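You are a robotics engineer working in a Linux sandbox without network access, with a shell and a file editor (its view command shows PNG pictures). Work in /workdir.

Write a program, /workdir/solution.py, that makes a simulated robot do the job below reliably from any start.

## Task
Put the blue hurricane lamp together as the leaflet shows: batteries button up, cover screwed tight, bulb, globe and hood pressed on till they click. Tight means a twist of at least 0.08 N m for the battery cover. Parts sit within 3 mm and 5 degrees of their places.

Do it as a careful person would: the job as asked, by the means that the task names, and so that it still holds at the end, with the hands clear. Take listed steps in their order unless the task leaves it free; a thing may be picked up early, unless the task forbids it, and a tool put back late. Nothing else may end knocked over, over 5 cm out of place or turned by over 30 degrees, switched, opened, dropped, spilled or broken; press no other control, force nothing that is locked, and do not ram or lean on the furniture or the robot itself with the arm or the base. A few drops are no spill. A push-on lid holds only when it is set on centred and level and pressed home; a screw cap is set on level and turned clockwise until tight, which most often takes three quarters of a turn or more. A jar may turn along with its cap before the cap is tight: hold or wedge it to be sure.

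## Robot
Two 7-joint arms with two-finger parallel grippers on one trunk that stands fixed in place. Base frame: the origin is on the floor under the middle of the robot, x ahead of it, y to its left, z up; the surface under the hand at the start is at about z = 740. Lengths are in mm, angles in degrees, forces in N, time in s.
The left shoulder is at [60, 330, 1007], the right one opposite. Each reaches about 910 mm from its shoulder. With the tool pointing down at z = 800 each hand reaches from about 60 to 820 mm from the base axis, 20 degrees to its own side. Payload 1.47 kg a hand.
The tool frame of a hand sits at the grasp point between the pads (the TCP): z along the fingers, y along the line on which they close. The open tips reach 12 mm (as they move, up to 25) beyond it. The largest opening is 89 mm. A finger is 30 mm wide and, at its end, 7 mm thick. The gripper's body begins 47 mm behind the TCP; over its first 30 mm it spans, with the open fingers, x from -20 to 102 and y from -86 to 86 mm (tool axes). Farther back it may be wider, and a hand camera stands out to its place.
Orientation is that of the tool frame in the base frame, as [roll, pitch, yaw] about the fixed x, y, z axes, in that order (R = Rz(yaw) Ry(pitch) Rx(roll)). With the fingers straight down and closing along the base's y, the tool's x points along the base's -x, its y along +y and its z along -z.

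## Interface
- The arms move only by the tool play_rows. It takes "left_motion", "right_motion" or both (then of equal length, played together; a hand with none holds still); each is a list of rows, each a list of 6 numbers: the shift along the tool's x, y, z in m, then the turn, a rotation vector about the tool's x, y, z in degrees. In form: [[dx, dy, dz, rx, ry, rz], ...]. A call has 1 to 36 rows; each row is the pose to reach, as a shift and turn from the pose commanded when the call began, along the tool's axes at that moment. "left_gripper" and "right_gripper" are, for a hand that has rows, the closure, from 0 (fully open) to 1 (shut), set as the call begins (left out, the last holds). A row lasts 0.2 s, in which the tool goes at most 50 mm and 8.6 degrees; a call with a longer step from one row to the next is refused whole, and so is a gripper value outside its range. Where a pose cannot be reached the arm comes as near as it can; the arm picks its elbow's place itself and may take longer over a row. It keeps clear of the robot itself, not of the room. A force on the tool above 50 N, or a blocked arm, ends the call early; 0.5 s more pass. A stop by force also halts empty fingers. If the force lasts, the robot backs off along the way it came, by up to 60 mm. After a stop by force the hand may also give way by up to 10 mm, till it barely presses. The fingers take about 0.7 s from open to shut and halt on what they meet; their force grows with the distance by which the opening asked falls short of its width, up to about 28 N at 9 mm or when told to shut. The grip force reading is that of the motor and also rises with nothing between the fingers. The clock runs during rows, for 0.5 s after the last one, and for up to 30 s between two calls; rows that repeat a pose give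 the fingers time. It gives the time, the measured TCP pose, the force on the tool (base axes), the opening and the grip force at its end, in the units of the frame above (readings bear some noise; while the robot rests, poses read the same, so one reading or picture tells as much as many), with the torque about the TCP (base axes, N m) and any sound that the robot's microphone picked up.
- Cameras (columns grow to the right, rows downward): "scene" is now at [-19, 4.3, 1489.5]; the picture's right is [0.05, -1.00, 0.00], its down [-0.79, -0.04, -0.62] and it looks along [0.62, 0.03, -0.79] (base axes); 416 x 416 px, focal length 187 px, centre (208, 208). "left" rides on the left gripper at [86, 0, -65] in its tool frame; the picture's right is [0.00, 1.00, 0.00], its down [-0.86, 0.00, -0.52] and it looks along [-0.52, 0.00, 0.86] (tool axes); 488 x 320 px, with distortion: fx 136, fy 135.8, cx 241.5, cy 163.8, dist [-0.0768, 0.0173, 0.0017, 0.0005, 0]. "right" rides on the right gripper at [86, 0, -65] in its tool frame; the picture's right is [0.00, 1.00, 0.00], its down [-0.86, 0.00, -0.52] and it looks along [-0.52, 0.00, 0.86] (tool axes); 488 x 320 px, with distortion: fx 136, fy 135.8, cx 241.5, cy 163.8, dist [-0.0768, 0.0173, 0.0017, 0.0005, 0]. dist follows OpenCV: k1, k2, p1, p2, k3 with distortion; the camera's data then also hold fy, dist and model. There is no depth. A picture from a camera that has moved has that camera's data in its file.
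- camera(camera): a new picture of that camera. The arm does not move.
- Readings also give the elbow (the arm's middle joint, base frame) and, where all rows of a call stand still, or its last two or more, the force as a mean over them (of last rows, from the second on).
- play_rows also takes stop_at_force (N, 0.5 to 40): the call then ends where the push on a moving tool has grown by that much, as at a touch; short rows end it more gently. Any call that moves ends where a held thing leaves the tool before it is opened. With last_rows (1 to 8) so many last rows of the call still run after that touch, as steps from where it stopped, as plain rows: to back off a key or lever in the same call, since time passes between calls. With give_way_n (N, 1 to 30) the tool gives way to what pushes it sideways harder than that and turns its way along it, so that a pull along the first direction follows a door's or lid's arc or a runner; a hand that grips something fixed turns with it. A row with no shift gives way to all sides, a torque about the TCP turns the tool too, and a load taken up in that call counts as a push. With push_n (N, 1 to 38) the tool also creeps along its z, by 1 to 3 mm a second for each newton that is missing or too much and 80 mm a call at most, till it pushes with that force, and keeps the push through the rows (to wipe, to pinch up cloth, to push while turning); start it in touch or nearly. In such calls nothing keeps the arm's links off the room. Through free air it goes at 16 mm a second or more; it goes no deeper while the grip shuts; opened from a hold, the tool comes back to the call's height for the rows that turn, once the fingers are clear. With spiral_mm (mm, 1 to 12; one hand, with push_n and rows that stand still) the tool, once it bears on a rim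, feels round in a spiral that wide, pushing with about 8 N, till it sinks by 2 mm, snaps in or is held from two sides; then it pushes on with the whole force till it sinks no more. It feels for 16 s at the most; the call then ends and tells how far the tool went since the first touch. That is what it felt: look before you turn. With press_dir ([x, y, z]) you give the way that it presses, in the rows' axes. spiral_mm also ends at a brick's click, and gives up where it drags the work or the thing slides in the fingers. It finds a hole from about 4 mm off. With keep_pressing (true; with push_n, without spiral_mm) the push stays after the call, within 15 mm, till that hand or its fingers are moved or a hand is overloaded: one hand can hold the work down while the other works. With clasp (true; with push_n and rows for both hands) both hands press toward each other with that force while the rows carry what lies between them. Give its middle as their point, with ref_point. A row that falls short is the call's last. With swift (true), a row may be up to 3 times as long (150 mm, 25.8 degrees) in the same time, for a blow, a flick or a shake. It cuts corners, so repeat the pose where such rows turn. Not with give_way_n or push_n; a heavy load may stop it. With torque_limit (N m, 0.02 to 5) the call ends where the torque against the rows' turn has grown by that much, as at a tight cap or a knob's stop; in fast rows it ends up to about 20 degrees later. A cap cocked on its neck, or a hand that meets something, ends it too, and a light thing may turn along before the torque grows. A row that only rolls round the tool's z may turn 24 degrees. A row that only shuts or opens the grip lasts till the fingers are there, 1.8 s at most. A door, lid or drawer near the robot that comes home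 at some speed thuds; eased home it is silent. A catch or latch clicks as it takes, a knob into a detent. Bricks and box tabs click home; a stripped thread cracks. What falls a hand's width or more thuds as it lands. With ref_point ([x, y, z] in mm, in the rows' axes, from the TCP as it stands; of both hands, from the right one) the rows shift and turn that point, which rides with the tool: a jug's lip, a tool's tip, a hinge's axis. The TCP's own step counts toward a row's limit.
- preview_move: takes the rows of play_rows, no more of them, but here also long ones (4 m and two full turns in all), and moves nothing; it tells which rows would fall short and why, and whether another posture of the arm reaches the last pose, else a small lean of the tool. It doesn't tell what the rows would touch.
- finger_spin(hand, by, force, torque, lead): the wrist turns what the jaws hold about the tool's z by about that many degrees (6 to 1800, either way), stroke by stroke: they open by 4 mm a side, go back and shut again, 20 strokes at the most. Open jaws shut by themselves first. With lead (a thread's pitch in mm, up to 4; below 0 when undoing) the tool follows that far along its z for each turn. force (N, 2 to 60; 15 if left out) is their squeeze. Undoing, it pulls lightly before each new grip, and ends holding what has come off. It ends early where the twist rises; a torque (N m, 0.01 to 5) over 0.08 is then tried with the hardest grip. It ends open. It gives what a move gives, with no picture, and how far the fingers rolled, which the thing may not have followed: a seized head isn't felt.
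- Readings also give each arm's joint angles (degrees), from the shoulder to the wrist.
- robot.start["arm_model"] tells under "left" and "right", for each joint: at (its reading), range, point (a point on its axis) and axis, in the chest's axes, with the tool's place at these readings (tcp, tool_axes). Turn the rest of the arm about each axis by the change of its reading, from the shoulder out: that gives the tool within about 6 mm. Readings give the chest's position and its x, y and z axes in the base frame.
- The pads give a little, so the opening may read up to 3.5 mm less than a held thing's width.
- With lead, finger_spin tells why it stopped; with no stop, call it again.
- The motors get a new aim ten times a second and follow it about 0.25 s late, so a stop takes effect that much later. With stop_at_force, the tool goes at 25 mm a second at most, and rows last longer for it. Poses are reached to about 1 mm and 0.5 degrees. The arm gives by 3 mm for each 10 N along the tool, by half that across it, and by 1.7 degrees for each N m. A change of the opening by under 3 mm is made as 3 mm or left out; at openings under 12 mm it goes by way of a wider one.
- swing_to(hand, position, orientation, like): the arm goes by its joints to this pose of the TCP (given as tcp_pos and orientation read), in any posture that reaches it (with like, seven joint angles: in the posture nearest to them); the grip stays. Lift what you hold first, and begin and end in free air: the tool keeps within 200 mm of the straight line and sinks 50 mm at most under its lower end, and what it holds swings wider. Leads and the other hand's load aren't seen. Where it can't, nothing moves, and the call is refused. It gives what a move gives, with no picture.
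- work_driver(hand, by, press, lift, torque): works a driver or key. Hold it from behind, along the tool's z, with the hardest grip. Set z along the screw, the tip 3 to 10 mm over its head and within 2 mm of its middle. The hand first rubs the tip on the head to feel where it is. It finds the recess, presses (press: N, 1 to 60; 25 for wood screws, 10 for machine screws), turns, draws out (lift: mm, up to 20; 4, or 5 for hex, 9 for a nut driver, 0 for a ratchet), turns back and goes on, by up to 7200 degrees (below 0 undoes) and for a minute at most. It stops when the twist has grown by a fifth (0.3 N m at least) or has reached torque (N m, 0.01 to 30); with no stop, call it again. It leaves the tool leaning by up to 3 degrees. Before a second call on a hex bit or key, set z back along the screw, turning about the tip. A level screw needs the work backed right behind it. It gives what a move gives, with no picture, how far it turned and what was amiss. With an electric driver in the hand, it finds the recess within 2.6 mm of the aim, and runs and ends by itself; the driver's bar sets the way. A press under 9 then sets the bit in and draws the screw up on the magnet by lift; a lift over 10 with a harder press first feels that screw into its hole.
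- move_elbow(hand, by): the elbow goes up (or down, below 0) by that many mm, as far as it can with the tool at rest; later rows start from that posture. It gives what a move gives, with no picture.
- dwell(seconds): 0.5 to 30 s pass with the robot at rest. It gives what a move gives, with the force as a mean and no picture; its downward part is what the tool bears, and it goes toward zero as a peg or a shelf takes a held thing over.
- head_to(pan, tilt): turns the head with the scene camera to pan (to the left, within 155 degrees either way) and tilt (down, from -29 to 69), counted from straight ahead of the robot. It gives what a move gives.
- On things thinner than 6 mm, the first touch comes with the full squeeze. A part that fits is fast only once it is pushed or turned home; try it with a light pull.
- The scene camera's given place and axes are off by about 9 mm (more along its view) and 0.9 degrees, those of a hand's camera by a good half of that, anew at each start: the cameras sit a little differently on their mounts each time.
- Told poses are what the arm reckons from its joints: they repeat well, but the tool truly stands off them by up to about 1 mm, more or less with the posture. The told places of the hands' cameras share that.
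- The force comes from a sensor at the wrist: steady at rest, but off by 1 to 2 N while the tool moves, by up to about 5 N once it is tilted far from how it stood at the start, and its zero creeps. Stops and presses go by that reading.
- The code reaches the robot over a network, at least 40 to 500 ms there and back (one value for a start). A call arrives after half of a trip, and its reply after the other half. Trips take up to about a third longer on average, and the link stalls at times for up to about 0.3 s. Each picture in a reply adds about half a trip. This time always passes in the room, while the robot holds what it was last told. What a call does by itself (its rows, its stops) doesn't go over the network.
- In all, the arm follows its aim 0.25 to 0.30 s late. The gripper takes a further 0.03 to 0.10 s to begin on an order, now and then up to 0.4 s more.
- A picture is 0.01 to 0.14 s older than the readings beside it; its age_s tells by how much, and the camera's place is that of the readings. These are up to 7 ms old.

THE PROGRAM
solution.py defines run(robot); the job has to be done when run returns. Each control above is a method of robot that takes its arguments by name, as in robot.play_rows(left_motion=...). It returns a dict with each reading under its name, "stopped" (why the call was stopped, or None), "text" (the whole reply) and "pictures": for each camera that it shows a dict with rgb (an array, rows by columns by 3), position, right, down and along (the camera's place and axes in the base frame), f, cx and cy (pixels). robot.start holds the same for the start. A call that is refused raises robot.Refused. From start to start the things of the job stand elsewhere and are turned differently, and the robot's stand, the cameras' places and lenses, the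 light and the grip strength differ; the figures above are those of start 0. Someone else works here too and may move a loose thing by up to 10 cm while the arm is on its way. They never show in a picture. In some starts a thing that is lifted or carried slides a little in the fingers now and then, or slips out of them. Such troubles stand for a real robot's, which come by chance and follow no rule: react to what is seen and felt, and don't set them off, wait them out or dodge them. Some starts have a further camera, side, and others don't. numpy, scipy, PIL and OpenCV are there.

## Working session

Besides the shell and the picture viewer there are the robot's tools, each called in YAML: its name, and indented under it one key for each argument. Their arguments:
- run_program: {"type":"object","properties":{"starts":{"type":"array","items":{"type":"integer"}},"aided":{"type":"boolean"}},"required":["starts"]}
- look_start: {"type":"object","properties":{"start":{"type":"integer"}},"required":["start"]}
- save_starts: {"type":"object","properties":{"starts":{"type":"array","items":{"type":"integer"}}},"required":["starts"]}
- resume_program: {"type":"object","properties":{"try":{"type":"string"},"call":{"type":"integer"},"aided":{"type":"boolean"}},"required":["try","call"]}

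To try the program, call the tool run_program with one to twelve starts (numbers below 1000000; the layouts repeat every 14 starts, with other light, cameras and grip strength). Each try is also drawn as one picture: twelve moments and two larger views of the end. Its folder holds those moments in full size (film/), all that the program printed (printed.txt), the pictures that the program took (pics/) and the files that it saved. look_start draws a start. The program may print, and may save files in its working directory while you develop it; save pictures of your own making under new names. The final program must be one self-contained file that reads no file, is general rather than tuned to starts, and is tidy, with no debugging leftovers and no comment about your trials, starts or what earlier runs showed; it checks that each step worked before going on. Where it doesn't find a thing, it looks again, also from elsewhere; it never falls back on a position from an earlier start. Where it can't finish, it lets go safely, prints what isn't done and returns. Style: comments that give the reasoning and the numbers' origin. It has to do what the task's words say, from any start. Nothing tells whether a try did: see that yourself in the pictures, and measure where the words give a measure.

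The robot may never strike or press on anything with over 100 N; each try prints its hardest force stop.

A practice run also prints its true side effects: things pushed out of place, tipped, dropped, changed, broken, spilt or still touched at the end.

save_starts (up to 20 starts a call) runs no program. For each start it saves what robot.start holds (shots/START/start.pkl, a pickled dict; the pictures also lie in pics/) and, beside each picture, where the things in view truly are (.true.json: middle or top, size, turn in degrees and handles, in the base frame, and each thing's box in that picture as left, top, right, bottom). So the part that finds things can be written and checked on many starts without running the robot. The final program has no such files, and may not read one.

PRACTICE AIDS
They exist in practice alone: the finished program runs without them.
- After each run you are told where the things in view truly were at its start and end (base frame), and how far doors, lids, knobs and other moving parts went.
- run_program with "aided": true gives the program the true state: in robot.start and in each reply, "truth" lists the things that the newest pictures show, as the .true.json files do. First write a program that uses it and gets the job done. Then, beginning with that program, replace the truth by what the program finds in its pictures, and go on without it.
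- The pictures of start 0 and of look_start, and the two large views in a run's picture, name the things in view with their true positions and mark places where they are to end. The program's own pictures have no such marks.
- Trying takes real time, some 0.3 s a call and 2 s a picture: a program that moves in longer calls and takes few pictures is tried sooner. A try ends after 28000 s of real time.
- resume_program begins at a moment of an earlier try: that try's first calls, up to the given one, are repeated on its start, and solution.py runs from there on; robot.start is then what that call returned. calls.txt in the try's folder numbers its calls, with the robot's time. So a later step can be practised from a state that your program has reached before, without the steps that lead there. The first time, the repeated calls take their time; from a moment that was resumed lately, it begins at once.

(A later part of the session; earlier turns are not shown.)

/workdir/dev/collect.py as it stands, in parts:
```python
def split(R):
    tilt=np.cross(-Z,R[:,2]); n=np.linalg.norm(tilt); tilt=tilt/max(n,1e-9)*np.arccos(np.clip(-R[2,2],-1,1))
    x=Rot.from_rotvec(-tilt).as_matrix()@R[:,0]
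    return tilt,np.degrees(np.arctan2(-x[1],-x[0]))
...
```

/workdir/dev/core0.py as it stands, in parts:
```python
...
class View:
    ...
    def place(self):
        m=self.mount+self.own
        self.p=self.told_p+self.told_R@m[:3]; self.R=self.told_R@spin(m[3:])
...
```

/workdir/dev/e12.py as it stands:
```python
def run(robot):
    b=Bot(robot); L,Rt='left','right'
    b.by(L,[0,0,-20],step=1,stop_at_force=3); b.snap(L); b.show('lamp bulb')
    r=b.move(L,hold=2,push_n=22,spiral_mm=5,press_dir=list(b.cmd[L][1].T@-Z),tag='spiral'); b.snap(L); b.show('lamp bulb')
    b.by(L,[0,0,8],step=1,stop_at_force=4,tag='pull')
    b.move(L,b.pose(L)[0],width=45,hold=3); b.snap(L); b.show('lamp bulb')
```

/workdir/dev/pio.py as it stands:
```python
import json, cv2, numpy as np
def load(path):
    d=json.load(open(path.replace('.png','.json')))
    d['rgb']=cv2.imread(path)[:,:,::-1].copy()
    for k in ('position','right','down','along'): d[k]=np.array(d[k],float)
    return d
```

View /workdir/view/a.png

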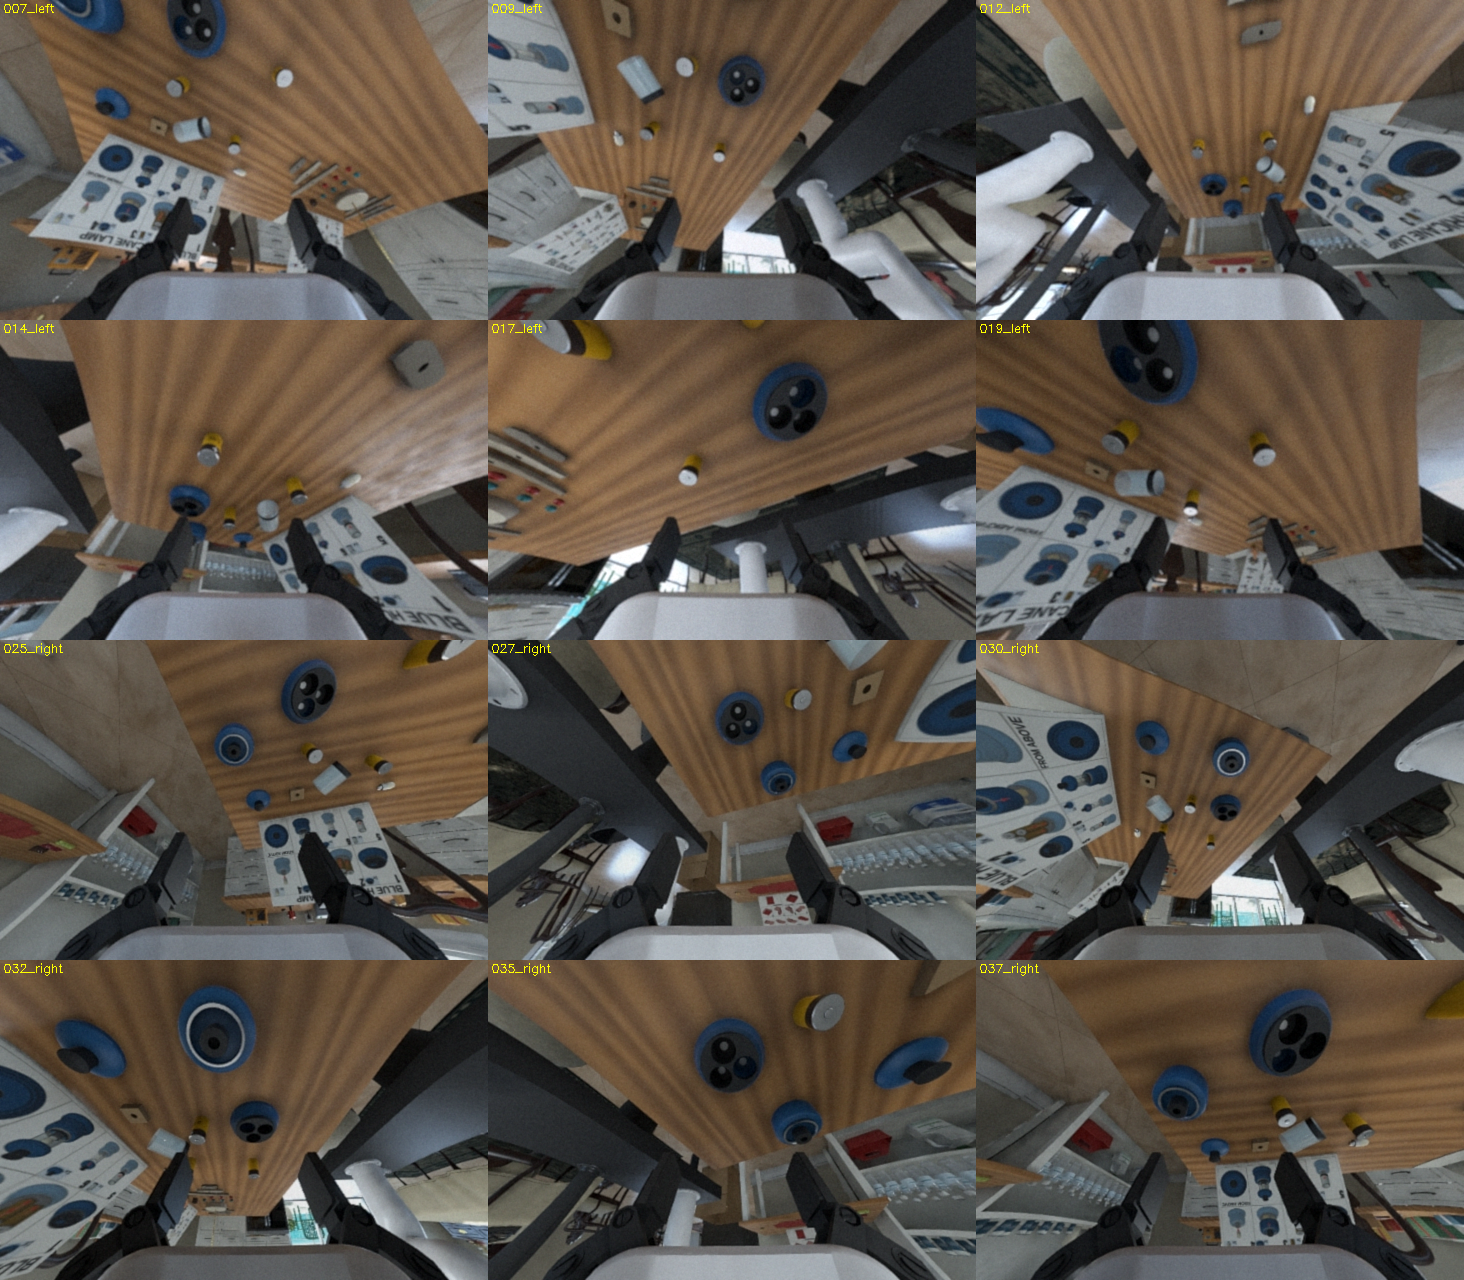

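```bash
cd /workdir && cat > src/p1_model.py <<'EOF'
import itertools
from collections import namedtuple

import cv2
import numpy as np
from scipy import ndimage
from scipy.spatial.transform import Rotation

# ------------------------------------------------------------------------------ poses

TABLE = 740.0
UP = np.array([0.0, 0.0, 1.0])


def unit(v):
    v = np.asarray(v, float)
    return v / np.maximum(np.linalg.norm(v, axis=-1, keepdims=True), 1e-12)


def spin(degrees):
    """The rotation matrix of a rotation vector."""
    return Rotation.from_rotvec(np.array(degrees, float), degrees=True).as_matrix()


def rotvec(matrix):
    return Rotation.from_matrix(matrix).as_rotvec(degrees=True)


def pose(position, rotation=np.eye(3)):
    result = np.eye(4)
    result[:3, :3], result[:3, 3] = rotation, position
    return result


def inverse(frame):
    return pose(-frame[:3, :3].T @ frame[:3, 3], frame[:3, :3].T)


def carry(frame, points):
    return np.asarray(points, float) @ frame[:3, :3].T + frame[:3, 3]


def shifted(frame, by):
    """The frame moved along the base's axes."""
    return pose(frame[:3, 3] + by, frame[:3, :3])


def bearing(v):
    return np.degrees(np.arctan2(v[1], v[0]))


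def wrap(degrees):
    return (degrees + 180) % 360 - 180


def lean(axis):
    """How far a direction is from straight up, in degrees."""
    return np.degrees(np.arccos(np.clip(axis[2], -1, 1)))


# ------------------------------------------------------------------------------ the parts

WOOD, BLUE, DARK, BLACK, YELLOW, PALE, UNKNOWN = range(7)


class Shape:
    """A body made of turned pieces. A piece is the (x, y) of its axis and a profile of
    (radius, height, material from here to the next point), from the foot up."""

    def __init__(self, name, pieces, holes=()):
        self.name, self.holes = name, holes
        self.pieces = [(at, np.array(profile, float)) for at, profile in pieces]
        self.cones = np.array([(*at, *a[:2], *b[:2], a[2]) for at, profile in self.pieces
                               for a, b in zip(profile, profile[1:])])
        self.radius = self.cones[:, 2].max()
        self.height = self.cones[:, 3].max()
        ring = np.exp(2j * np.pi * np.arange(16) / 16)
        self.hull = np.array([(x + r * q.real, y + r * q.imag, z)
                              for x, y, r, z in self.cones[:, :4] for q in ring])

    def joined(self, other, at):
        """This shape with another one standing on it, foot at the given place."""
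        added = [(at[:2], profile + (0, at[2], 0)) for _, profile in other.pieces]
        return Shape(self.name, self.pieces + added, self.holes)

    def cast(self, eye, rays):
        """Range to, and material of, the first surface along each ray (inf for a miss)."""
        x, y, r0, z0, r1, z1, material = self.cones.T
        x, y = eye[0] - x, eye[1] - y
        dx, dy, dz = rays.T[..., None]
        flat = z0 == z1
        slope = (r1 - r0) / np.where(flat, 1, z1 - z0)
        r_eye = r0 + slope * (eye[2] - z0)
        a = dx * dx + dy * dy - (slope * dz) ** 2
        b = x * dx + y * dy - r_eye * slope * dz
        with np.errstate(invalid="ignore", divide="ignore"):
            t = (z0 - eye[2]) / dz
            r = np.hypot(x + t * dx, y + t * dy)
            hit = flat & (t > 0) & ((r - r0) * (r - r1) <= 0)
            for hx, hy, hr, hz in self.holes:
                hit &= (z0 != hz) | (np.hypot(eye[0] - hx + t * dx, eye[1] - hy + t * dy) > hr)
            first = np.where(hit, t, np.inf)
            root = np.sqrt(b * b - a * (x * x + y * y - r_eye * r_eye))
            for t in ((-b - root) / a, (-b + root) / a):
                z = eye[2] + t * dz
                hit = ~flat & (t > 0) & (t < first) & ((z - z0) * (z - z1) <= 0)
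                first = np.where(hit, t, first)
        return first.min(1), material[first.argmin(1)].astype(int)

    def outline(self, eye, step):
        """Points and tangents of the contours and changes of material seen from the eye."""
        found = []
        for (x, y), profile in self.pieces:
            r, z, material = profile.T
            dr, dz = np.diff(r), np.diff(z)
            toward = np.arctan2(eye[1] - y, eye[0] - x)
            # Stretch k faces the eye at an angle where across[k] cos(angle - toward) > along[k].
            across = dz * np.hypot(eye[0] - x, eye[1] - y)
            along = dr * (eye[2] - z[:-1]) + dz * r[:-1]
            for k in range(len(r)):
                angle = np.linspace(0, 2 * np.pi, int(2 * np.pi * r[k] / step), endpoint=False)
                if 0 < k < len(r) - 1:
                    below, above = (across[j] * np.cos(angle - toward) > along[j]
                                    for j in (k - 1, k))
                    angle = angle[(below != above) | below & (material[k] != material[k - 1])]
                c, s, o = np.cos(angle), np.sin(angle), 0 * angle
                found.append([x + r[k] * c, y + r[k] * s, z[k] + o, -s, c, o])
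                if k < len(r) - 1 and abs(along[k]) < abs(across[k]):
                    count = round(np.hypot(dr[k], dz[k]) / step)
                    t = (np.arange(count) + 0.5) / max(count, 1)
                    for side in (-1, 1):
                        angle = toward + side * np.arccos(along[k] / across[k])
                        c, s, o, radius = np.cos(angle), np.sin(angle), 0 * t, r[k] + t * dr[k]
                        found.append([x + radius * c, y + radius * s, z[k] + t * dz[k],
                                      dr[k] * c + o, dr[k] * s + o, dz[k] + o])
        found = np.hstack(found).T
        return found[:, :3], unit(found[:, 3:])


def turned(name, *profile):
    return Shape(name, [((0, 0), profile)])


# The parts' profiles in mm, measured in calibrated close-up pictures of them.
WELLS = [np.array([21.9 * np.cos(a), 21.9 * np.sin(a), 7.0]) for a in np.radians([0, 120, 240])]
BASE = Shape("base",
             [((0, 0), [(0, 0, BLUE), (55, 0, BLUE), (55, 11, BLUE), (48.8, 28, BLUE),
                        (42.4, 28, DARK), (42.4, 40, DARK), (0, 40, DARK)])]
             + [(well[:2], [(17, 40, BLACK), (17, 7, BLACK), (6.2, 7, PALE), (0, 7, PALE)])
                for well in WELLS],
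             holes=[(*well[:2], 17, 40) for well in WELLS])
BATTERY = turned("battery", (0, 0, PALE), (16.4, 0, YELLOW), (16.4, 40, DARK),
                 (16.4, 57.5, PALE), (15.5, 59.5, PALE), (0, 59.5, PALE))
COVER = turned("cover", (0, 0, BLUE), (47.9, 0, BLUE), (47.1, 39, BLUE), (43, 43, BLUE),
               (33.8, 43, PALE), (33.8, 50, PALE), (30.5, 50, DARK), (30.5, 43, BLUE),
               (15.1, 43, DARK), (15.1, 66, DARK), (6.2, 66, BLACK), (6.2, 54, BLACK),
               (0, 54, BLACK))
BULB = turned("bulb", (0, 0, PALE), (5, 0, PALE), (5, 11.5, PALE), (10.6, 11.5, PALE),
              (10.6, 25, PALE), (11.6, 35.5, PALE), (9.1, 45.5, PALE), (3.2, 50, PALE),
              (0, 51, PALE))
GLOBE = turned("globe", (0, 8, PALE), (26, 8, DARK), (26, 0, DARK), (29, 0, DARK),
               (29, 14.4, PALE), (29, 85, PALE), (0, 85, PALE))
HOOD = turned("hood", (0, 0, BLUE), (41.8, 0, BLUE), (41.8, 7, BLUE), (35.3, 12, BLUE),
              (28.3, 16, BLUE), (20.5, 20, BLUE), (14.5, 22, DARK), (14.5, 41, DARK),
              (16.7, 41, DARK), (16.7, 43.5, DARK), (8, 47, DARK), (0, 47, DARK))


class Part:
    """A shape at a pose in the base frame: origin at its foot, z along its axis."""

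    def __init__(self, shape, frame):
        self.shape, self.frame = shape, frame

    @classmethod
    def resting(cls, shape, place, heading, tilt):
        """On the table with its middle over the place, leaning toward the heading."""
        rotation = spin(UP * heading) @ spin([0, tilt, 0])
        foot = np.append(place[:2], 0) - rotation[:, 2] * shape.height / 2
        foot[2] = TABLE - (shape.hull @ rotation[2]).min()
        return cls(shape, pose(foot, rotation))

    @property
    def axis(self):
        return self.frame[:3, 2]

    @property
    def middle(self):
        return carry(self.frame, [0, 0, self.shape.height / 2])

    def cast(self, eye, rays):
        return self.shape.cast(carry(inverse(self.frame), eye), rays @ self.frame[:3, :3])


# ------------------------------------------------------------------------------ the hand

FULL_OPENING = 88.8


def fingertip(width):
    """How far the tips reach beyond the TCP: they swing on 55 mm links, 12 mm when open."""
    return np.sqrt(55 ** 2 - (35.5 - (FULL_OPENING - width) / 2) ** 2) - 30


def hand_boxes(width):
    """Boxes (low corner, high corner) in the tool frame that hold the hand."""
    tip, face = fingertip(width), width / 2
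    finger = np.array([[(-15, face, tip - 15), (15, face + 7, tip)],
                       [(-15, face, tip - 45), (15, face + 13, tip - 15)],
                       [(-17, face, tip - 65), (17, face + 30, tip - 40)],
                       [(-20, 0, -80), (20, face + 45, tip - 60)]])
    body = [[(-36, -50, -160), (36, 50, -47)], [(-40, -40, -250), (40, 40, -160)],
            [(30, -16, -120), (104, 16, -60)]]
    return np.concatenate([finger, np.sort(finger * (1, -1, 1), axis=1), body])
EOF
cat > src/p2_vision.py <<'EOF'


# ------------------------------------------------------------------------------ pictures

# A tone is (brightness, blue against red, green against both) on a log scale, so that
# exposure and colour cast drop out of any difference between two tones.
TONE_AXES = np.array([[0.2, 0.2, 0.2], [-1.0, 0.0, 1.0], [-1.0, 2.0, -1.0]], np.float32)
# Each material's usual tone less that of the table's wood, in the order of their numbers.
TONES = np.array([[0, 0, 0], [-0.3, 1.6, 0.1], [-0.6, 0.8, 0], [-0.9, 0.8, 0],
                  [-0.1, -0.7, 0.7], [0.2, 0.8, 0], [0, 0, 0]])
Edges = namedtuple("Edges", "points pixels normals contrast")


class View:
    """One picture from a hand camera. mount is the hand's estimate of how its camera sits
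    off the told place: a shift (mm) and a turn (degrees) in the camera's axes."""

    def __init__(self, picture, tool, width, mount, margin=2.0):
        axes = np.transpose([picture[key] for key in ("right", "down", "along")])
        self.told = pose(picture["position"], spin(rotvec(axes)))
        self.tool, self.mount = tool, mount
        self.focal = np.array([picture["f"], picture.get("fy", picture["f"])])
        self.centre = np.array([picture["cx"], picture["cy"]])
        self.lens = np.array(picture.get("dist", [0] * 5), float)
        self.colour = cv2.GaussianBlur(picture["rgb"].astype(np.float32), (0, 0), 0.6)
        self.size = np.array(self.colour.shape[1::-1])
        self.free = self.free_range(width, margin)
        # The offset tames the grain of near-black pixels. Wood is what the table mostly shows.
        tone = np.log(self.colour + 0.06 * np.median(self.colour) + 1) @ TONE_AXES.T
        reddish = tone[(tone[..., 1] < -0.4) & np.isinf(self.free)]
        self.tone = tone - (np.median(reddish, axis=0) if len(reddish) else 0)

    @property
    def frame(self):
        return self.told @ pose(self.mount[:3], spin(self.mount[3:]))

    def free_range(self, width, margin):
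        """For each pixel, the range at which the hand itself gets in the way."""
        columns, rows = self.size // 2
        pixels = (np.mgrid[:rows, :columns][::-1].reshape(2, -1).T * 2 + 0.5 - self.centre)
        flat = cv2.undistortPoints((pixels / self.focal)[:, None], np.eye(3), self.lens)[:, 0]
        camera = inverse(self.tool) @ self.frame
        rays = unit(np.c_[flat, np.ones(len(flat))]) @ camera[:3, :3].T + 1e-9
        free = np.full(len(rays), np.inf)
        for box in hand_boxes(width)[:-1]:
            low, high = ((corner - camera[:3, 3]) / rays
                         for corner in box + [[-margin], [margin]])
            near, far = np.minimum(low, high).max(1), np.maximum(low, high).min(1)
            free = np.where((0 < near) & (near < far), np.minimum(free, near), free)
        free = ndimage.minimum_filter(free.reshape(rows, columns), 3)
        return free.repeat(2, 0).repeat(2, 1)

    def project(self, points):
        frame = self.frame
        local = (points - frame[:3, 3]) @ frame[:3, :3]
        # The picture's corners lie about 3 out; clipping keeps the lens polynomial sane.
        x, y = np.clip(local[..., :2] / np.maximum(local[..., 2:], 1e-3), -4, 4).T
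        k1, k2, p1, p2, k3 = self.lens
        r2 = x * x + y * y
        gain = 1 + r2 * (k1 + r2 * (k2 + r2 * k3))
        return np.array([x * gain + 2 * p1 * x * y + p2 * (r2 + 2 * x * x),
                         y * gain + 2 * p2 * x * y + p1 * (r2 + 2 * y * y)]).T * self.focal + self.centre

    def shows(self, points, pixels):
        """Which points are in the picture and not behind the hand."""
        inside = ((pixels > 3) & (pixels < self.size - 4)).all(-1)
        ranges = np.linalg.norm(points - self.frame[:3, 3], axis=-1)
        return inside & (ranges < self.nearest(self.free, pixels))

    def nearest(self, image, pixels):
        index = np.clip(np.rint(pixels), 0, self.size - 1).astype(int)
        return image[index[..., 1], index[..., 0]]

    def smooth(self, image, pixels):
        return cv2.remap(image, pixels.astype(np.float32), None, cv2.INTER_CUBIC,
                         borderMode=cv2.BORDER_REPLICATE)

    def gradients(self, edges):
        """How many pixels each edge point moves along its normal per mm along x, y and z."""
        moved = self.project(edges.points + 0.1 * np.eye(3)[:, None]) - edges.pixels
        return (moved * edges.normals).sum(-1).T / 0.1

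    def edges(self, part, others=()):
        """The edges that the part should show, and the change of tone across each."""
        eye = self.frame[:3, 3]
        per_pixel = np.linalg.norm(eye - part.middle) / self.focal[0]
        points, tangents = part.shape.outline(carry(inverse(part.frame), eye), 2.5 * per_pixel)
        points, tangents = carry(part.frame, points), tangents @ part.frame[:3, :3].T
        pixels = self.project(points)
        keep = self.shows(points, pixels)
        points, tangents, pixels = points[keep], tangents[keep], pixels[keep]
        normals = unit(self.project(points + 0.1 * tangents) - pixels)[:, ::-1] * (1, -1)
        # Three rays per point: at it, and a pixel and a half to either side.
        sight = points - eye
        aside = unit(np.cross(tangents, sight))
        rate = ((self.project(points + 0.1 * aside) - pixels) * normals).sum(1) / 0.1
        aside *= 1.5 / np.where(abs(rate) < 1e-3, 1e-3, rate)[:, None]
        rays = unit(np.vstack([sight, sight - aside, sight + aside]))
        ranges, material = part.cast(eye, rays)
        own = np.isfinite(ranges)
        # Rays that run nearly level end on the leaflet or in the room, not on the table.
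        material[~own] = np.where(rays[~own, 2] < -0.3, WOOD, UNKNOWN)
        for other in others:
            offset = other.middle - eye
            if other is part or not (np.linalg.norm(np.cross(rays, offset), axis=1)
                                     < np.hypot(other.shape.radius, other.shape.height / 2)).any():
                continue
            other_ranges, other_material = other.cast(eye, rays)
            nearer = other_ranges < ranges
            ranges[nearer], material[nearer] = other_ranges[nearer], other_material[nearer]
            own[nearer] = False
        _, before, after = material.reshape(3, -1)
        keep = ((ranges[:len(points)] > np.linalg.norm(sight, axis=1) - 2.5)
                & (before != after) & own.reshape(3, -1)[1:].any(0))
        known = (before != UNKNOWN) & (after != UNKNOWN)
        contrast = unit(TONES[after] - TONES[before]) * known[:, None]
        return Edges(points[keep], pixels[keep], normals[keep], contrast[keep])

    def likeness(self, edges, pixels):
        """From -1 to 1: is there an edge of the expected kind at these pixels (edge, try, 2)?"""
        across = 1.5 * edges.normals[:, None]
        change = self.nearest(self.tone, pixels + across) - self.nearest(self.tone, pixels - across)
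        size = np.linalg.norm(change, axis=-1)
        along = np.where(edges.contrast.any(1)[:, None],
                         (change * edges.contrast[:, None]).sum(-1), 0.6 * size)
        return along / np.hypot(size, 0.2)

    def match(self, edges, reach):
        """Each edge's true place along its normal, within reach pixels, and a weight."""
        steps = np.arange(-reach - 1, reach + 1.1, 0.5)
        pixels = edges.pixels[:, None] + steps[:, None] * edges.normals[:, None]
        colours = self.smooth(self.colour, pixels)
        slope = np.linalg.norm(colours[:, 2:] - colours[:, :-2], axis=2)
        left, middle, right = slope[:, :-2], slope[:, 1:-1], slope[:, 2:]
        steps = steps[2:-2]
        merit = (np.maximum(self.likeness(edges, pixels[:, 2:-2]), 0)
                 * ((middle >= left) & (middle > right)) * middle / (middle + 4))
        best = np.arange(len(merit)), (merit * np.exp(-(steps / reach) ** 2)).argmax(1)
        bend = np.minimum(left[best] - 2 * middle[best] + right[best], -1e-6)
        peak = np.clip((left[best] - right[best]) / bend / 2, -1, 1)
        return steps[best[1]] + 0.5 * peak, merit[best]


# ------------------------------------------------------------------------------ fitting

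# How freely a fit may shift (mm) and turn (degrees) a part that rests on the table, in the
# base's axes, and a camera on its mount (the task gives about 5 mm and half a degree).
ON_TABLE = np.array([30, 30, 0.5, 0.3, 0.3, 30])
MOUNT_PLAY = np.array([5, 5, 5, 0.8, 0.8, 0.8])


def fit(views, parts, others=(), reaches=(6, 4, 3, 2, 2), play=None, mounts=()):
    """Moves the parts, and the given camera mounts, until the edges that they should show
    lie on the pictures' edges (Gauss-Newton). play maps a part to (axes, freedom in them)."""
    anchors = [(part.middle, part.frame[:3, :3].copy()) for part in parts]
    size = 6 * (len(parts) + len(mounts))
    blocks = [slice(i, i + 6) for i in range(0, size, 6)]
    for reach in reaches:
        normal, pull = np.zeros((size, size)), np.zeros(size)
        for view, (part, block) in itertools.product(views, zip(parts, blocks)):
            edges = view.edges(part, [*parts, *others])
            if len(edges.points) < 6:
                continue
            miss, merit = view.match(edges, reach)
            weight = merit / (1 + (3 * miss / reach) ** 2) / 0.6 ** 2
            shift = view.gradients(edges)
            rates = np.zeros((len(miss), size))
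            rates[:, block] = np.c_[shift, np.radians(np.cross(edges.points - part.middle, shift))]
            for mount, mount_block in zip(mounts, blocks[len(parts):]):
                if mount is view.mount:
                    axes, eye = view.frame[:3, :3], view.frame[:3, 3]
                    turn = np.radians(np.cross(edges.points - eye, shift))
                    rates[:, mount_block] = -np.c_[shift @ axes, turn @ axes]
            normal += rates.T @ (rates * weight[:, None])
            pull += rates.T @ (weight * miss)
        for part, block, (middle, rotation) in zip(parts, blocks, anchors):
            axes, freedom = (play or {}).get(part, (np.eye(3), ON_TABLE))
            axes = np.kron(np.eye(2), axes) / freedom
            strayed = np.r_[part.middle - middle, rotvec(part.frame[:3, :3] @ rotation.T)]
            normal[block, block] += axes @ axes.T
            pull[block] -= axes @ axes.T @ strayed
        for mount, block in zip(mounts, blocks[len(parts):]):
            normal[block, block] += np.diag(MOUNT_PLAY ** -2.0)
            pull[block] -= mount / MOUNT_PLAY ** 2
        steps = np.linalg.solve(normal, pull).reshape(-1, 6)
        for part, step in zip(parts, steps):
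            middle = part.middle
            part.frame = pose(middle + step[:3], spin(step[3:])) @ pose(-middle) @ part.frame
        for mount, step in zip(mounts, steps[len(parts):]):
            mount += step


def agreement(views, part, others=()):
    """How much of the part's outline the pictures bear out (0 where they hardly show it)."""
    scores = [np.zeros(8)]
    for view in views:
        edges = view.edges(part, others)
        scores.append(view.likeness(edges, edges.pixels[:, None])[:, 0])
    return np.concatenate(scores).mean()
EOF
cat > dev/data.py <<'EOF'
import glob, json, re, sys, time, numpy as np, cv2
sys.path.insert(0,'/workdir/dev')
from pio import load
ns={}
for f in sorted(glob.glob('/workdir/src/p[123]*.py')): exec(compile(open(f).read(),f,'exec'),globals())
np.set_printoptions(precision=2,suppress=True,linewidth=200)
CAM=pose([86,0,-65],spin(rotvec(np.array([[0,1,0],unit([-.856,0,-.517]),unit([-.517,0,.856])]).T)))
def mkview(path,mount,width=88.8,margin=2.):
    pic=load(path); axes=np.transpose([pic[k] for k in('right','down','along')])
    tool=pose(pic['position'],spin(rotvec(axes)))@inverse(CAM)
    v=View(pic,tool,width,mount,margin); v.name=path.split('/')[-1][:-4]; v.rgb=pic['rgb']; return v
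def survey(n,margin=6.):
    d=glob.glob(f'/workdir/runs/02[01]_start{n}')[0]; mounts=dict(left=np.zeros(6),right=np.zeros(6))
    fs=[f for f in sorted(glob.glob(d+'/pics/*.png')) if int(f.split('/')[-1][:3])>2]
    return [mkview(f,mounts[f.split('_')[-1][:-4]],margin=margin) for f in fs],mounts
SH={'lamp base':BASE,'yellow battery':BATTERY,'battery cover':COVER,'lamp bulb':BULB,'lamp globe':GLOBE,'lamp hood':HOOD}
def truth(n):
    out={}
    for f in glob.glob(f'/workdir/shots/{n%14}/pics/*.true.json')+glob.glob(f'/workdir/shots/{n%14+14}/pics/*.true.json'):
        t=json.load(open(f)); t=t.get('things',t) if isinstance(t,dict) else t
        for o in t:
            if o['name'] in SH: out[o['name'],round(o['centre'][0]/5),round(o['centre'][1]/5)]=o
    return list(out.values())
def draw(v,parts,sc=2,others=()):
    im=(255*(v.rgb/255.)**.75).astype(np.uint8)[:,:,::-1].copy(); im[np.isfinite(v.free)]=im[np.isfinite(v.free)]*np.array([.8,1,.8])+[0,20,0]
    im=cv2.resize(im,None,fx=sc,fy=sc,interpolation=cv2.INTER_CUBIC)
    for p in parts:
        e=v.edges(p,[*parts,*others])
        for q in (e.pixels+.5)*sc-.5: im[int(np.clip(q[1]+.5,0,im.shape[0]-1)),int(np.clip(q[0]+.5,0,im.shape[1]-1))]=(0,0,255)
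    cv2.putText(im,v.name,(3,12),0,.4,(0,255,255)); return im
def sheet(ims,cols,out='/workdir/view/a.png'):
    ims=list(ims)
    while len(ims)%cols: ims.append(ims[0]*0)
    cv2.imwrite(out,np.vstack([np.hstack(ims[i:i+cols]) for i in range(0,len(ims),cols)]))
EOF
cat > dev/t1.py <<'EOF'
from data import *
import pickle
res={}
for n in range(14,28):
    t0=time.time(); views,mounts=survey(n); parts=[]; tr=truth(n)
    for o in tr:
        s=SH[o['name']]
        if o['tilt']<10: parts.append(Part.resting(s,o['centre'],o['yaw']+90,0)); parts[-1].o=o
    fit(views,parts,reaches=(8,8,6,6,4,4,3,2,2),mounts=list(mounts.values()))
    for o in tr:
        if o['tilt']>10:
            s=SH[o['name']]
            c=[Part.resting(s,o['centre'],h,o['tilt']) for h in range(0,360,10)]
            p=max(c,key=lambda p:agreement(views,p,parts)); p.o=o; parts.append(p)
    fit(views,parts,reaches=(4,3,2,2),mounts=list(mounts.values()))
    print(n,f'{time.time()-t0:.0f}s',mounts['left'],mounts['right'])
    print('   ',' '.join(f"{p.shape.name[:4]} {agreement(views,p,parts):.2f} {np.round(p.middle[:2]-p.o['centre'][:2],1)}" for p in parts))
    res[n]=(mounts,[(p.shape.name,p.frame) for p in parts])
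    if n==20: sheet([draw(v,parts) for v in views[3:9]],2)
pickle.dump(res,open('/workdir/dev/ref.pkl','wb'))
EOF
cd dev && python3 t1.py
```

```text
14 4s [ 1.87  3.72 -3.94  0.03  0.6   0.11] [ 1.11  1.03  3.07 -0.9   0.33  0.19]
    base 0.83 [0.1 0.4] batt 0.80 [-1.5  1.3] batt 0.80 [0.9 2.3] batt 0.79 [-1.3  1.7] cove 0.81 [-0.4 -0.4] hood 0.88 [ 0.2 -0.2] bulb 0.76 [-0.9 -0. ] glob 0.82 [0.6 1.8]
15 4s [-0.18  5.12 11.64  0.14  0.09  0.15] [-3.67  1.6  -3.74 -0.41 -0.22  0.36]
    base 0.84 [0.3 0.1] batt 0.59 [ 0.9 -1.4] batt 0.81 [ 1.1 -0.4] batt 0.79 [1.3 0.7] cove 0.81 [-0.5  0.1] hood 0.87 [-0.3 -1.1] bulb 0.77 [-0.9 -1.7] glob 0.78 [ 0.6 -1. ]
16 4s [ 3.4  -1.63 -4.51 -0.13 -0.51  0.42] [ 0.89 -4.02  8.99 -0.09 -0.55  0.01]
    base 0.83 [2.7 0.1] batt 0.79 [1.2 1.8] batt 0.78 [3.1 0.6] batt 0.79 [0.3 1.9] cove 0.80 [ 0.3 -1.3] hood 0.86 [-0.1 -2.2] bulb 0.72 [0.5 0.7] glob 0.80 [-0.7 -0.3]
17 3s [-3.41  2.09 -9.11  0.03  0.34  0.64] [ 3.28 -6.16  2.33 -0.34 -0.3  -0.69]
    base 0.84 [ 2.  -0.3] batt 0.79 [0.7 0.2] batt 0.79 [-0.7 -1. ] batt 0.78 [0.8 0.7] cove 0.81 [-0.1 -0.2] hood 0.89 [-1.   0.4] bulb 0.74 [ 0.2 -1.4] glob 0.64 [ 0.6 -1.2]
18 4s [  3.39   2.42 -16.07   0.01  -0.32   0.26] [ 2.05 -4.21 -3.54 -0.04 -0.25  0.14]
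    base 0.82 [-1.4 -0.9] batt 0.79 [ 1.5 -0.8] batt 0.77 [0.6 0.1] batt 0.80 [1.6 0.5] cove 0.80 [0.3 0.3] hood 0.88 [-0.2 -0.5] bulb 0.73 [0.8 1.3] glob 0.81 [2.4 0.9]
19 4s [ 2.54  0.61 -8.16 -0.02 -0.04  0.48] [-0.21 -4.94 -0.74  0.14  0.29  0.28]
    base 0.83 [-0.5  0.4] batt 0.80 [0.4 0.1] batt 0.77 [0.4 1.2] batt 0.79 [0.6 0.5] cove 0.82 [-1.   0.4] hood 0.86 [-0.7  1.4] bulb 0.72 [-0.1  1.3] glob 0.74 [ 0.7 -0.2]
20 4s [  0.86  -6.21 -19.01  -0.26   0.34  -0.9 ] [-4.52  0.54  2.27 -0.53  0.72 -0.27]
    base 0.82 [-0.8 -0.7] batt 0.77 [-2.6  0.2] batt 0.79 [0.2 0.1] batt 0.78 [-1.9  1.4] cove 0.81 [ 1.1 -0.3] hood 0.86 [0.8 1.5] bulb 0.70 [-1.1  2.3] glob 0.76 [-1.3  1.2]
21 4s [ 0.43 -2.24 -7.23 -0.16 -0.58  0.17] [3.61 1.8  4.88 0.03 0.09 0.69]
    base 0.87 [-0.2  1.3] batt 0.81 [1.2 0.1] batt 0.77 [0.3 0. ] batt 0.79 [-0.7  2. ] cove 0.81 [-1.1 -0.2] hood 0.88 [-0.5 -0.2] bulb 0.77 [-1.6 -1.2] glob 0.76 [1.7 0.4]
22 4s [ 2.62 -2.73  4.57 -0.08  0.06 -0.14] [ 5.18 -0.94  2.34 -0.19  0.08 -0.57]
    base 0.82 [-0.5  1.2] batt 0.77 [-0.  -1.7] batt 0.79 [-2.  -0.8] batt 0.81 [-1.7  0.3] cove 0.78 [1.3 1.3] hood 0.86 [0.1 2.6] bulb 0.76 [0.7 3.3] glob 0.75 [-0.2 -0.4]
23 4s [-0.68  4.22 -3.   -0.61  0.02 -0.49] [-2.72  1.79 -0.8   0.02  0.14 -0.44]
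    base 0.82 [ 0.1 -0.1] batt 0.81 [-0.7 -0.4] batt 0.79 [0.  1.1] batt 0.76 [-0.6  0.2] cove 0.80 [ 0.5 -1. ] hood 0.88 [2.  0.5] bulb 0.73 [0.4 0.4] glob 0.75 [0.4 1.2]
24 4s [  2.32   4.47 -15.98   0.21   0.    -0.14] [-0.72  1.16  8.82 -0.49 -0.1  -0.02]
    base 0.83 [-0.8 -0.6] batt 0.80 [-0.8  0.2] batt 0.76 [-0.7  0.6] batt 0.80 [-0.3  1.4] cove 0.80 [-1.   0.2] glob 0.81 [ 0.4 -0.4] hood 0.88 [-0.1 -0.5] bulb 0.79 [-0.1 -0.7]
25 4s [ 0.    3.46  1.08 -0.37  0.61 -0.26] [-1.14 -0.68 -5.16 -0.12  0.82 -0.1 ]
    base 0.83 [-0.7 -0.1] batt 0.81 [-0.3  1.5] batt 0.78 [-1.7  1.9] batt 0.79 [-0.1  1.1] cove 0.82 [ 1.  -1.2] hood 0.88 [1.  0.2] bulb 0.72 [0.4 1.4] glob 0.81 [-1.2  2.3]
26 4s [ 1.71 -3.65 -4.34 -0.17  0.14 -0.31] [-4.38  6.06  5.4   0.18 -0.28 -0.32]
    base 0.83 [0.  0.2] batt 0.79 [0.3 1.4] batt 0.79 [0.1 0.5] batt 0.79 [0.  1.2] cove 0.82 [-0.8 -0.5] hood 0.88 [ 0.2 -0.4] bulb 0.76 [ 0.4 -0.3] glob 0.69 [0.4 0.1]
27 4s [-0.1   0.75 -1.15  0.1   0.35  0.54] [ 1.42 -7.43 -2.21 -0.18  0.23 -0.04]
    base 0.80 [-0.6 -0.1] batt 0.79 [-0.3  0.6] batt 0.59 [0.5 0.5] batt 0.79 [-0.6 -0.5] cove 0.80 [-0.8  0.4] hood 0.88 [-0.1  0.9] bulb 0.76 [-1.5 -0.5] glob 0.82 [-1.3 -0.8]
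```

View /workdir/view/a.png

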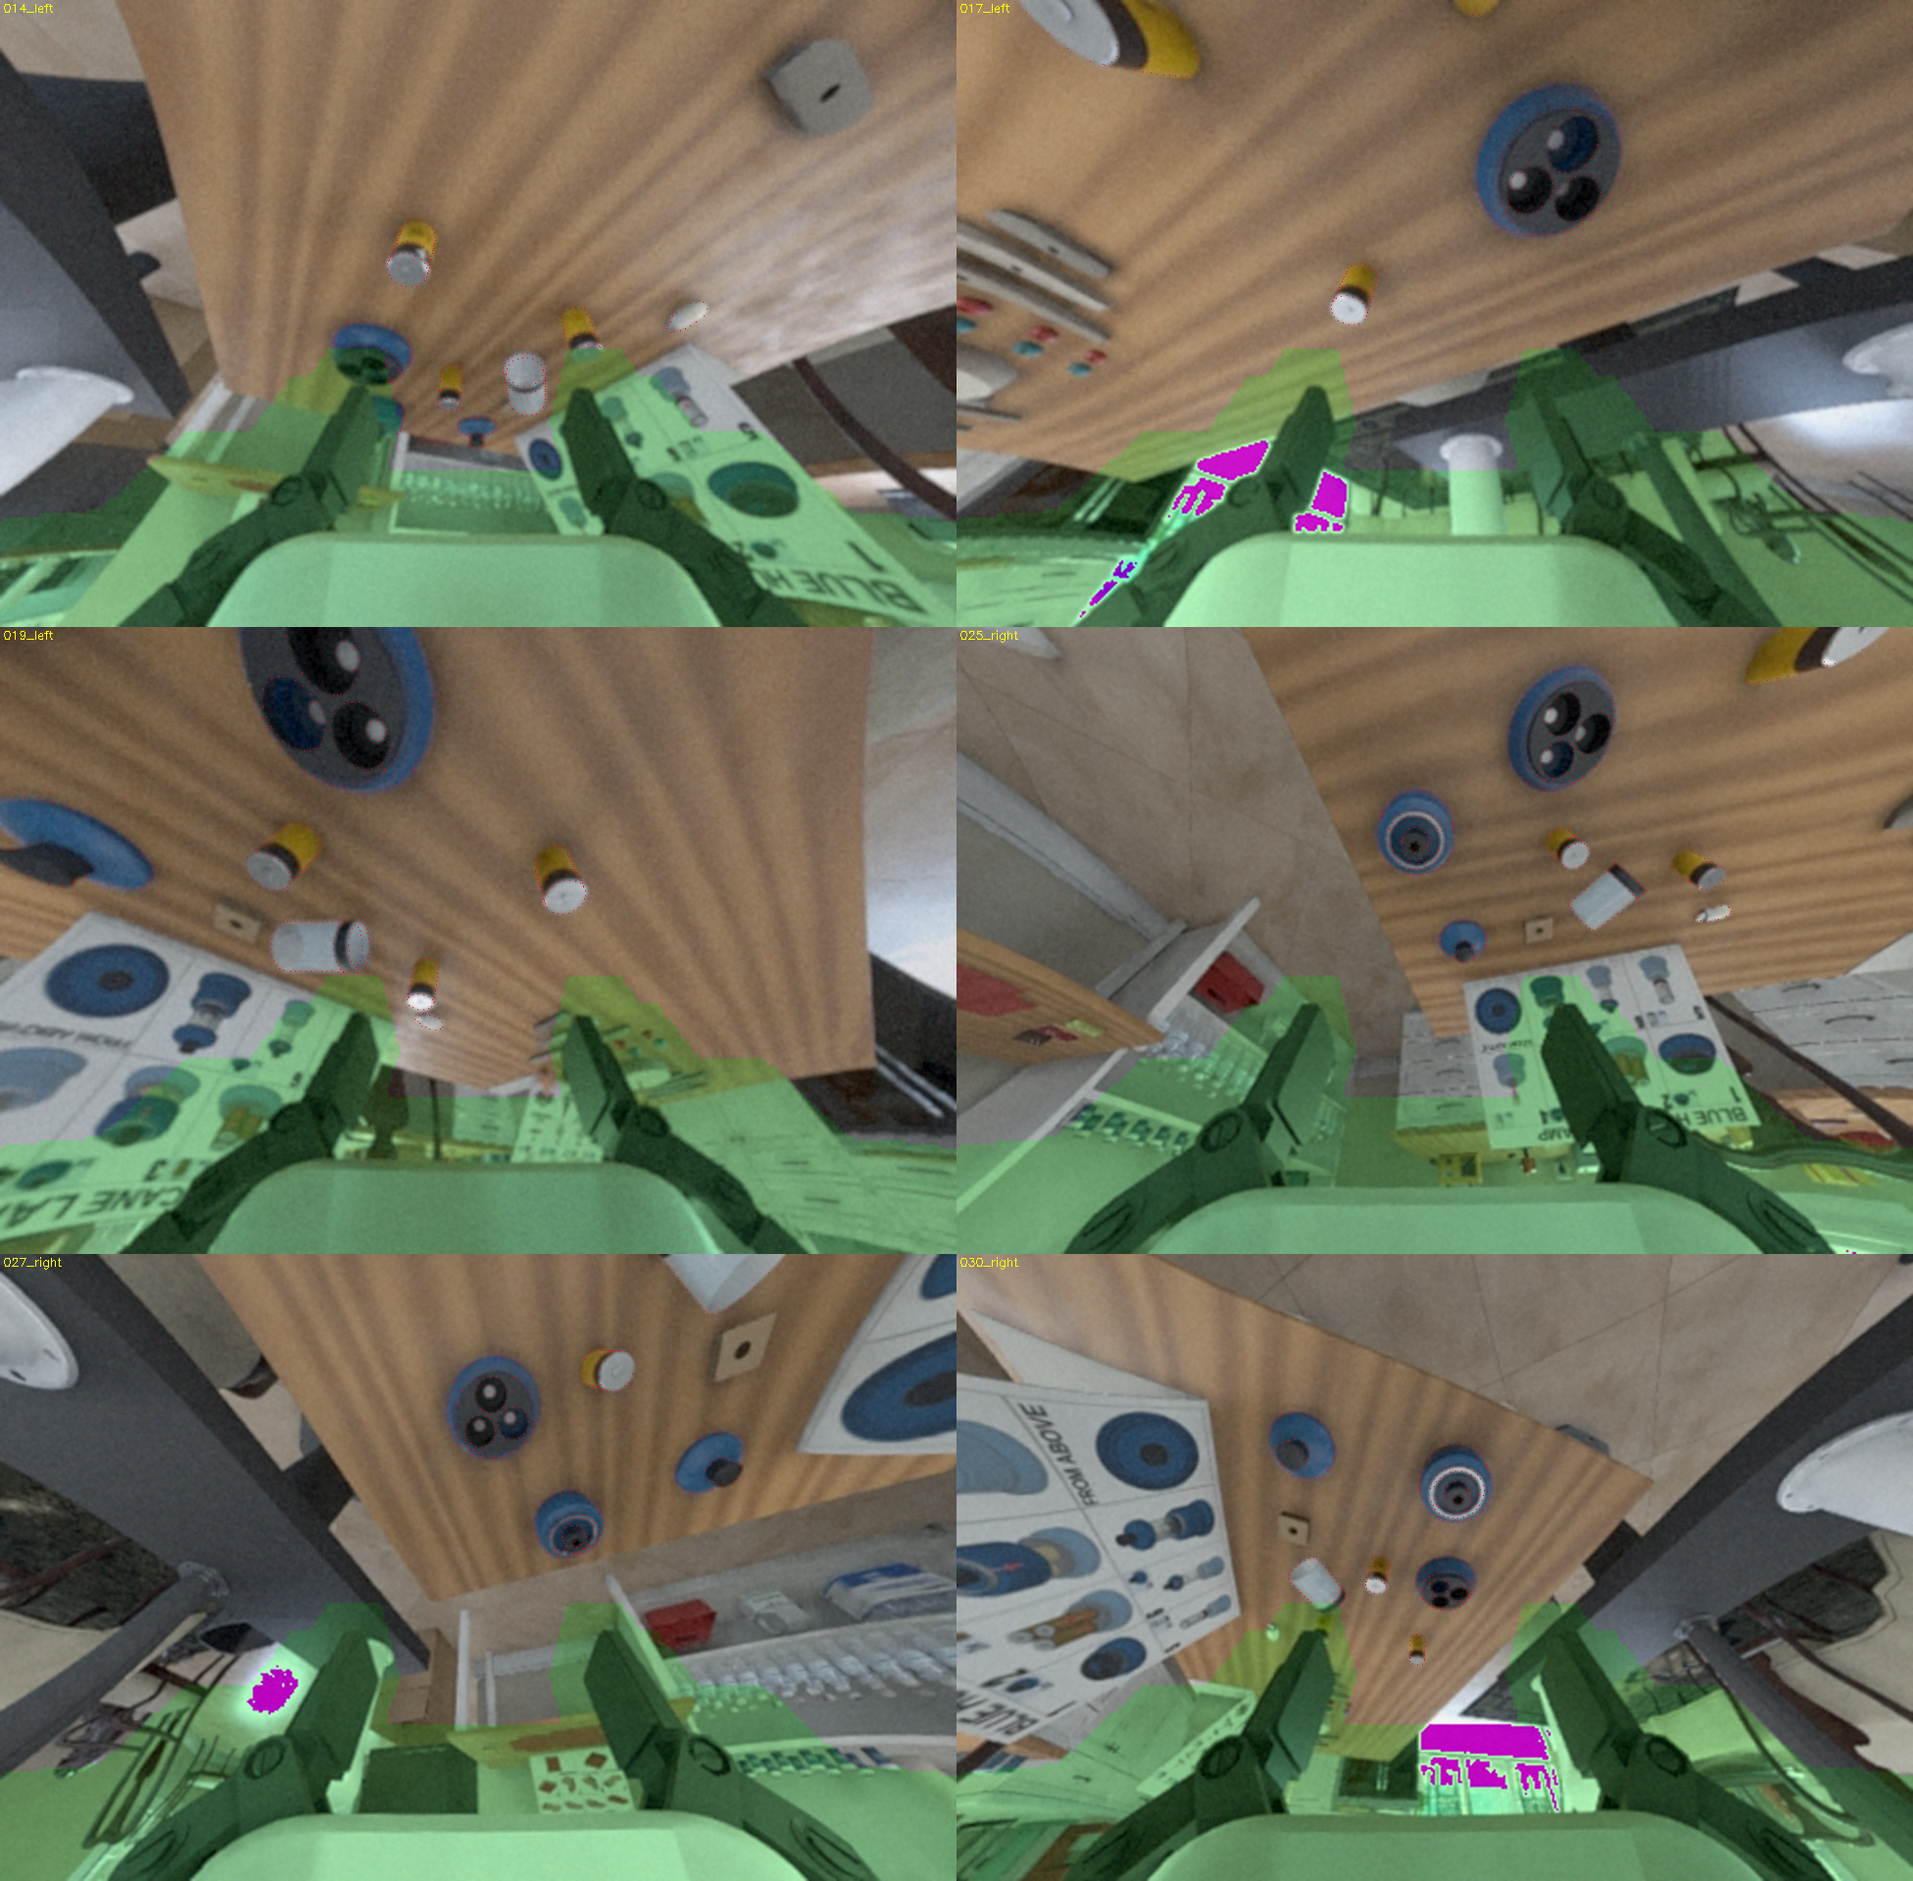

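```bash
cd /workdir/dev && cat > t2.py <<'EOF'
from data import *
import pickle
ref=pickle.load(open('ref.pkl','rb')); S={s.name:s for s in SH.values()}
for n in (16,18,20,22,25):
    views,mounts=survey(n,3); m0,pp=ref[n]; parts=[Part(S[a],b) for a,b in pp]; tr=truth(n)
    for p in parts:
        o=min(tr,key=lambda o:np.linalg.norm(p.middle-o['centre'])); p.frame=shifted(p.frame,np.r_[o['centre'][:2]-p.middle[:2],0])
    print(n,[(v.focal,v.centre,v.lens) for v in views[:1]])
    for h in mounts:
        vs=[v for v in views if h in v.name]
        for v in vs: v.mount=m0[h].copy()
        for free in (0,1):
          for it in range(6):
            N=6*len(vs)+4+6; H=np.zeros((N,N)); B=np.zeros(N); rs=[]
            for i,v in enumerate(vs):
                for p in parts:
                    e=v.edges(p,parts)
                    if len(e.points)<6: continue
                    d,w=v.match(e,3); w=w/(1+d**2)/.36; g=v.gradients(e); A=v.frame[:3,:3]; rs.append(d)
                    J=np.zeros((len(d),N)); J[:,6*i:6*i+6]=-np.c_[g@A,np.radians(np.cross(e.points-v.frame[:3,3],g))@A]
                    q=e.pixels-v.centre; r2=((q/v.focal)**2).sum(1)
                    J[:,-10:-6]=np.c_[e.normals,(q*e.normals).sum(1),(q*e.normals).sum(1)*r2]; J[:,-6:]=J[:,6*i:6*i+6]
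                    H+=J.T@(J*w[:,None]); B+=J.T@(w*d)
            sig=np.r_[np.tile([1,1,1,.2,.2,.2],len(vs)),np.array([2,2,.02,.01])*(1 if free else 1e-4),[10]*6]; mean=np.mean([v.mount for v in vs],0)
            cur=np.r_[np.concatenate([v.mount-mean for v in vs]),np.zeros(10)]
            x=np.linalg.solve(H+np.diag(sig**-2.),B-cur/sig**2)
            for i,v in enumerate(vs):
                v.mount+=x[6*i:6*i+6]+x[-6:]; v.centre=v.centre+x[-10:-8]; v.focal=v.focal*(1+x[-8]); v.lens=v.lens+[x[-7],0,0,0,0]
          M=np.array([v.mount for v in vs]); print(' ',h,free,f'{np.median(abs(np.concatenate(rs))):.2f}',M.mean(0),M.std(0),vs[0].focal,vs[0].centre,f'{vs[0].lens[0]:.4f}')
EOF
python3 t2.py
```

```text
16 [(array([136. , 135.8]), array([241.5, 163.8]), array([-0.08,  0.02,  0.  ,  0.  ,  0.  ]))]
  left 0 0.42 [ 2.44 -2.2  -3.03 -0.13 -0.26  0.1 ] [0.77 0.38 0.34 0.1  0.07 0.04] [136.  135.8] [241.5 163.8] -0.0768
  left 1 0.41 [ 1.96 -2.34 -2.77 -0.48 -0.24  0.11] [0.7  0.35 0.36 0.08 0.09 0.02] [135.97 135.77] [241.29 164.57] -0.0807
  right 0 0.29 [ 1.75 -3.9   9.34 -0.12 -0.49 -0.46] [0.65 1.02 0.66 0.11 0.04 0.05] [136.  135.8] [241.5 163.8] -0.0768
  right 1 0.28 [ 0.77 -3.33  7.84 -0.34 -0.59 -0.44] [0.61 1.04 0.83 0.1  0.05 0.04] [136.6  136.39] [240.8  164.57] -0.0772
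18 [(array([136. , 135.8]), array([241.5, 163.8]), array([-0.08,  0.02,  0.  ,  0.  ,  0.  ]))]
  left 0 0.35 [  2.76   1.73 -15.38  -0.05  -0.12  -0.05] [0.8  0.42 0.43 0.12 0.07 0.1 ] [136.  135.8] [241.5 163.8] -0.0768
  left 1 0.34 [  2.57   2.1  -16.95  -0.41  -0.15  -0.06] [0.75 0.46 0.63 0.11 0.08 0.1 ] [136.56 136.36] [241.33 164.82] -0.0782
  right 0 0.28 [ 1.77 -3.89 -3.35 -0.   -0.07 -0.14] [0.43 0.63 0.43 0.08 0.06 0.07] [136.  135.8] [241.5 163.8] -0.0768
  right 1 0.27 [ 1.15 -4.06 -5.37 -0.41 -0.23 -0.13] [0.54 0.6  0.66 0.08 0.07 0.06] [137.02 136.81] [240.81 164.71] -0.0792
20 [(array([136. , 135.8]), array([241.5, 163.8]), array([-0.08,  0.02,  0.  ,  0.  ,  0.  ]))]
  left 0 0.39 [  1.94  -5.82 -17.37  -0.18  -0.02  -0.56] [0.77 0.7  0.76 0.11 0.18 0.06] [136.  135.8] [241.5 163.8] -0.0768
  left 1 0.38 [  0.53  -6.05 -18.45  -0.47  -0.15  -0.53] [0.87 0.59 0.8  0.1  0.15 0.09] [136.37 136.17] [240.48 164.41] -0.0775
  right 0 0.32 [-3.41 -0.24  2.   -0.59  0.41  0.07] [0.52 0.87 0.29 0.12 0.08 0.08] [136.  135.8] [241.5 163.8] -0.0768
  right 1 0.30 [-3.67  0.08  0.54 -0.96  0.32  0.08] [0.55 0.78 0.56 0.11 0.08 0.09] [136.46 136.26] [241.18 164.83] -0.0780
22 [(array([136. , 135.8]), array([241.5, 163.8]), array([-0.08,  0.02,  0.  ,  0.  ,  0.  ]))]
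  left 0 0.28 [ 3.25 -2.24  2.31 -0.14 -0.12  0.06] [0.66 0.65 0.43 0.05 0.13 0.06] [136.  135.8] [241.5 163.8] -0.0768
  left 1 0.28 [ 2.69 -1.82  1.66 -0.33 -0.17  0.07] [0.76 0.66 0.43 0.05 0.1  0.06] [136.09 135.89] [241.08 164.42] -0.0765
  right 0 0.30 [ 5.59 -1.52  0.76 -0.36 -0.16 -0.33] [1.35 0.64 0.56 0.13 0.1  0.07] [136.  135.8] [241.5 163.8] -0.0768
  right 1 0.29 [ 4.8  -1.   -1.82 -0.73 -0.22 -0.3 ] [1.3  0.8  0.73 0.11 0.08 0.07] [136.9 136.7] [240.96 164.93] -0.0763
25 [(array([136. , 135.8]), array([241.5, 163.8]), array([-0.08,  0.02,  0.  ,  0.  ,  0.  ]))]
  left 0 0.33 [-0.13  3.1   2.71 -0.36  0.42  0.05] [0.94 0.75 0.49 0.09 0.17 0.07] [136.  135.8] [241.5 163.8] -0.0768
  left 1 0.33 [-1.39  3.04  1.91 -0.49  0.28  0.09] [0.87 0.75 0.63 0.1  0.11 0.09] [136.17 135.97] [240.56 164.08] -0.0756
  right 0 0.33 [ 0.4  -1.26 -4.3  -0.12  0.47  0.11] [0.38 0.48 0.39 0.08 0.06 0.05] [136.  135.8] [241.5 163.8] -0.0768
  right 1 0.33 [ 0.1  -0.83 -6.46 -0.64  0.37  0.12] [0.44 0.47 0.59 0.08 0.07 0.06] [136.71 136.51] [241.14 165.23] -0.0784
```

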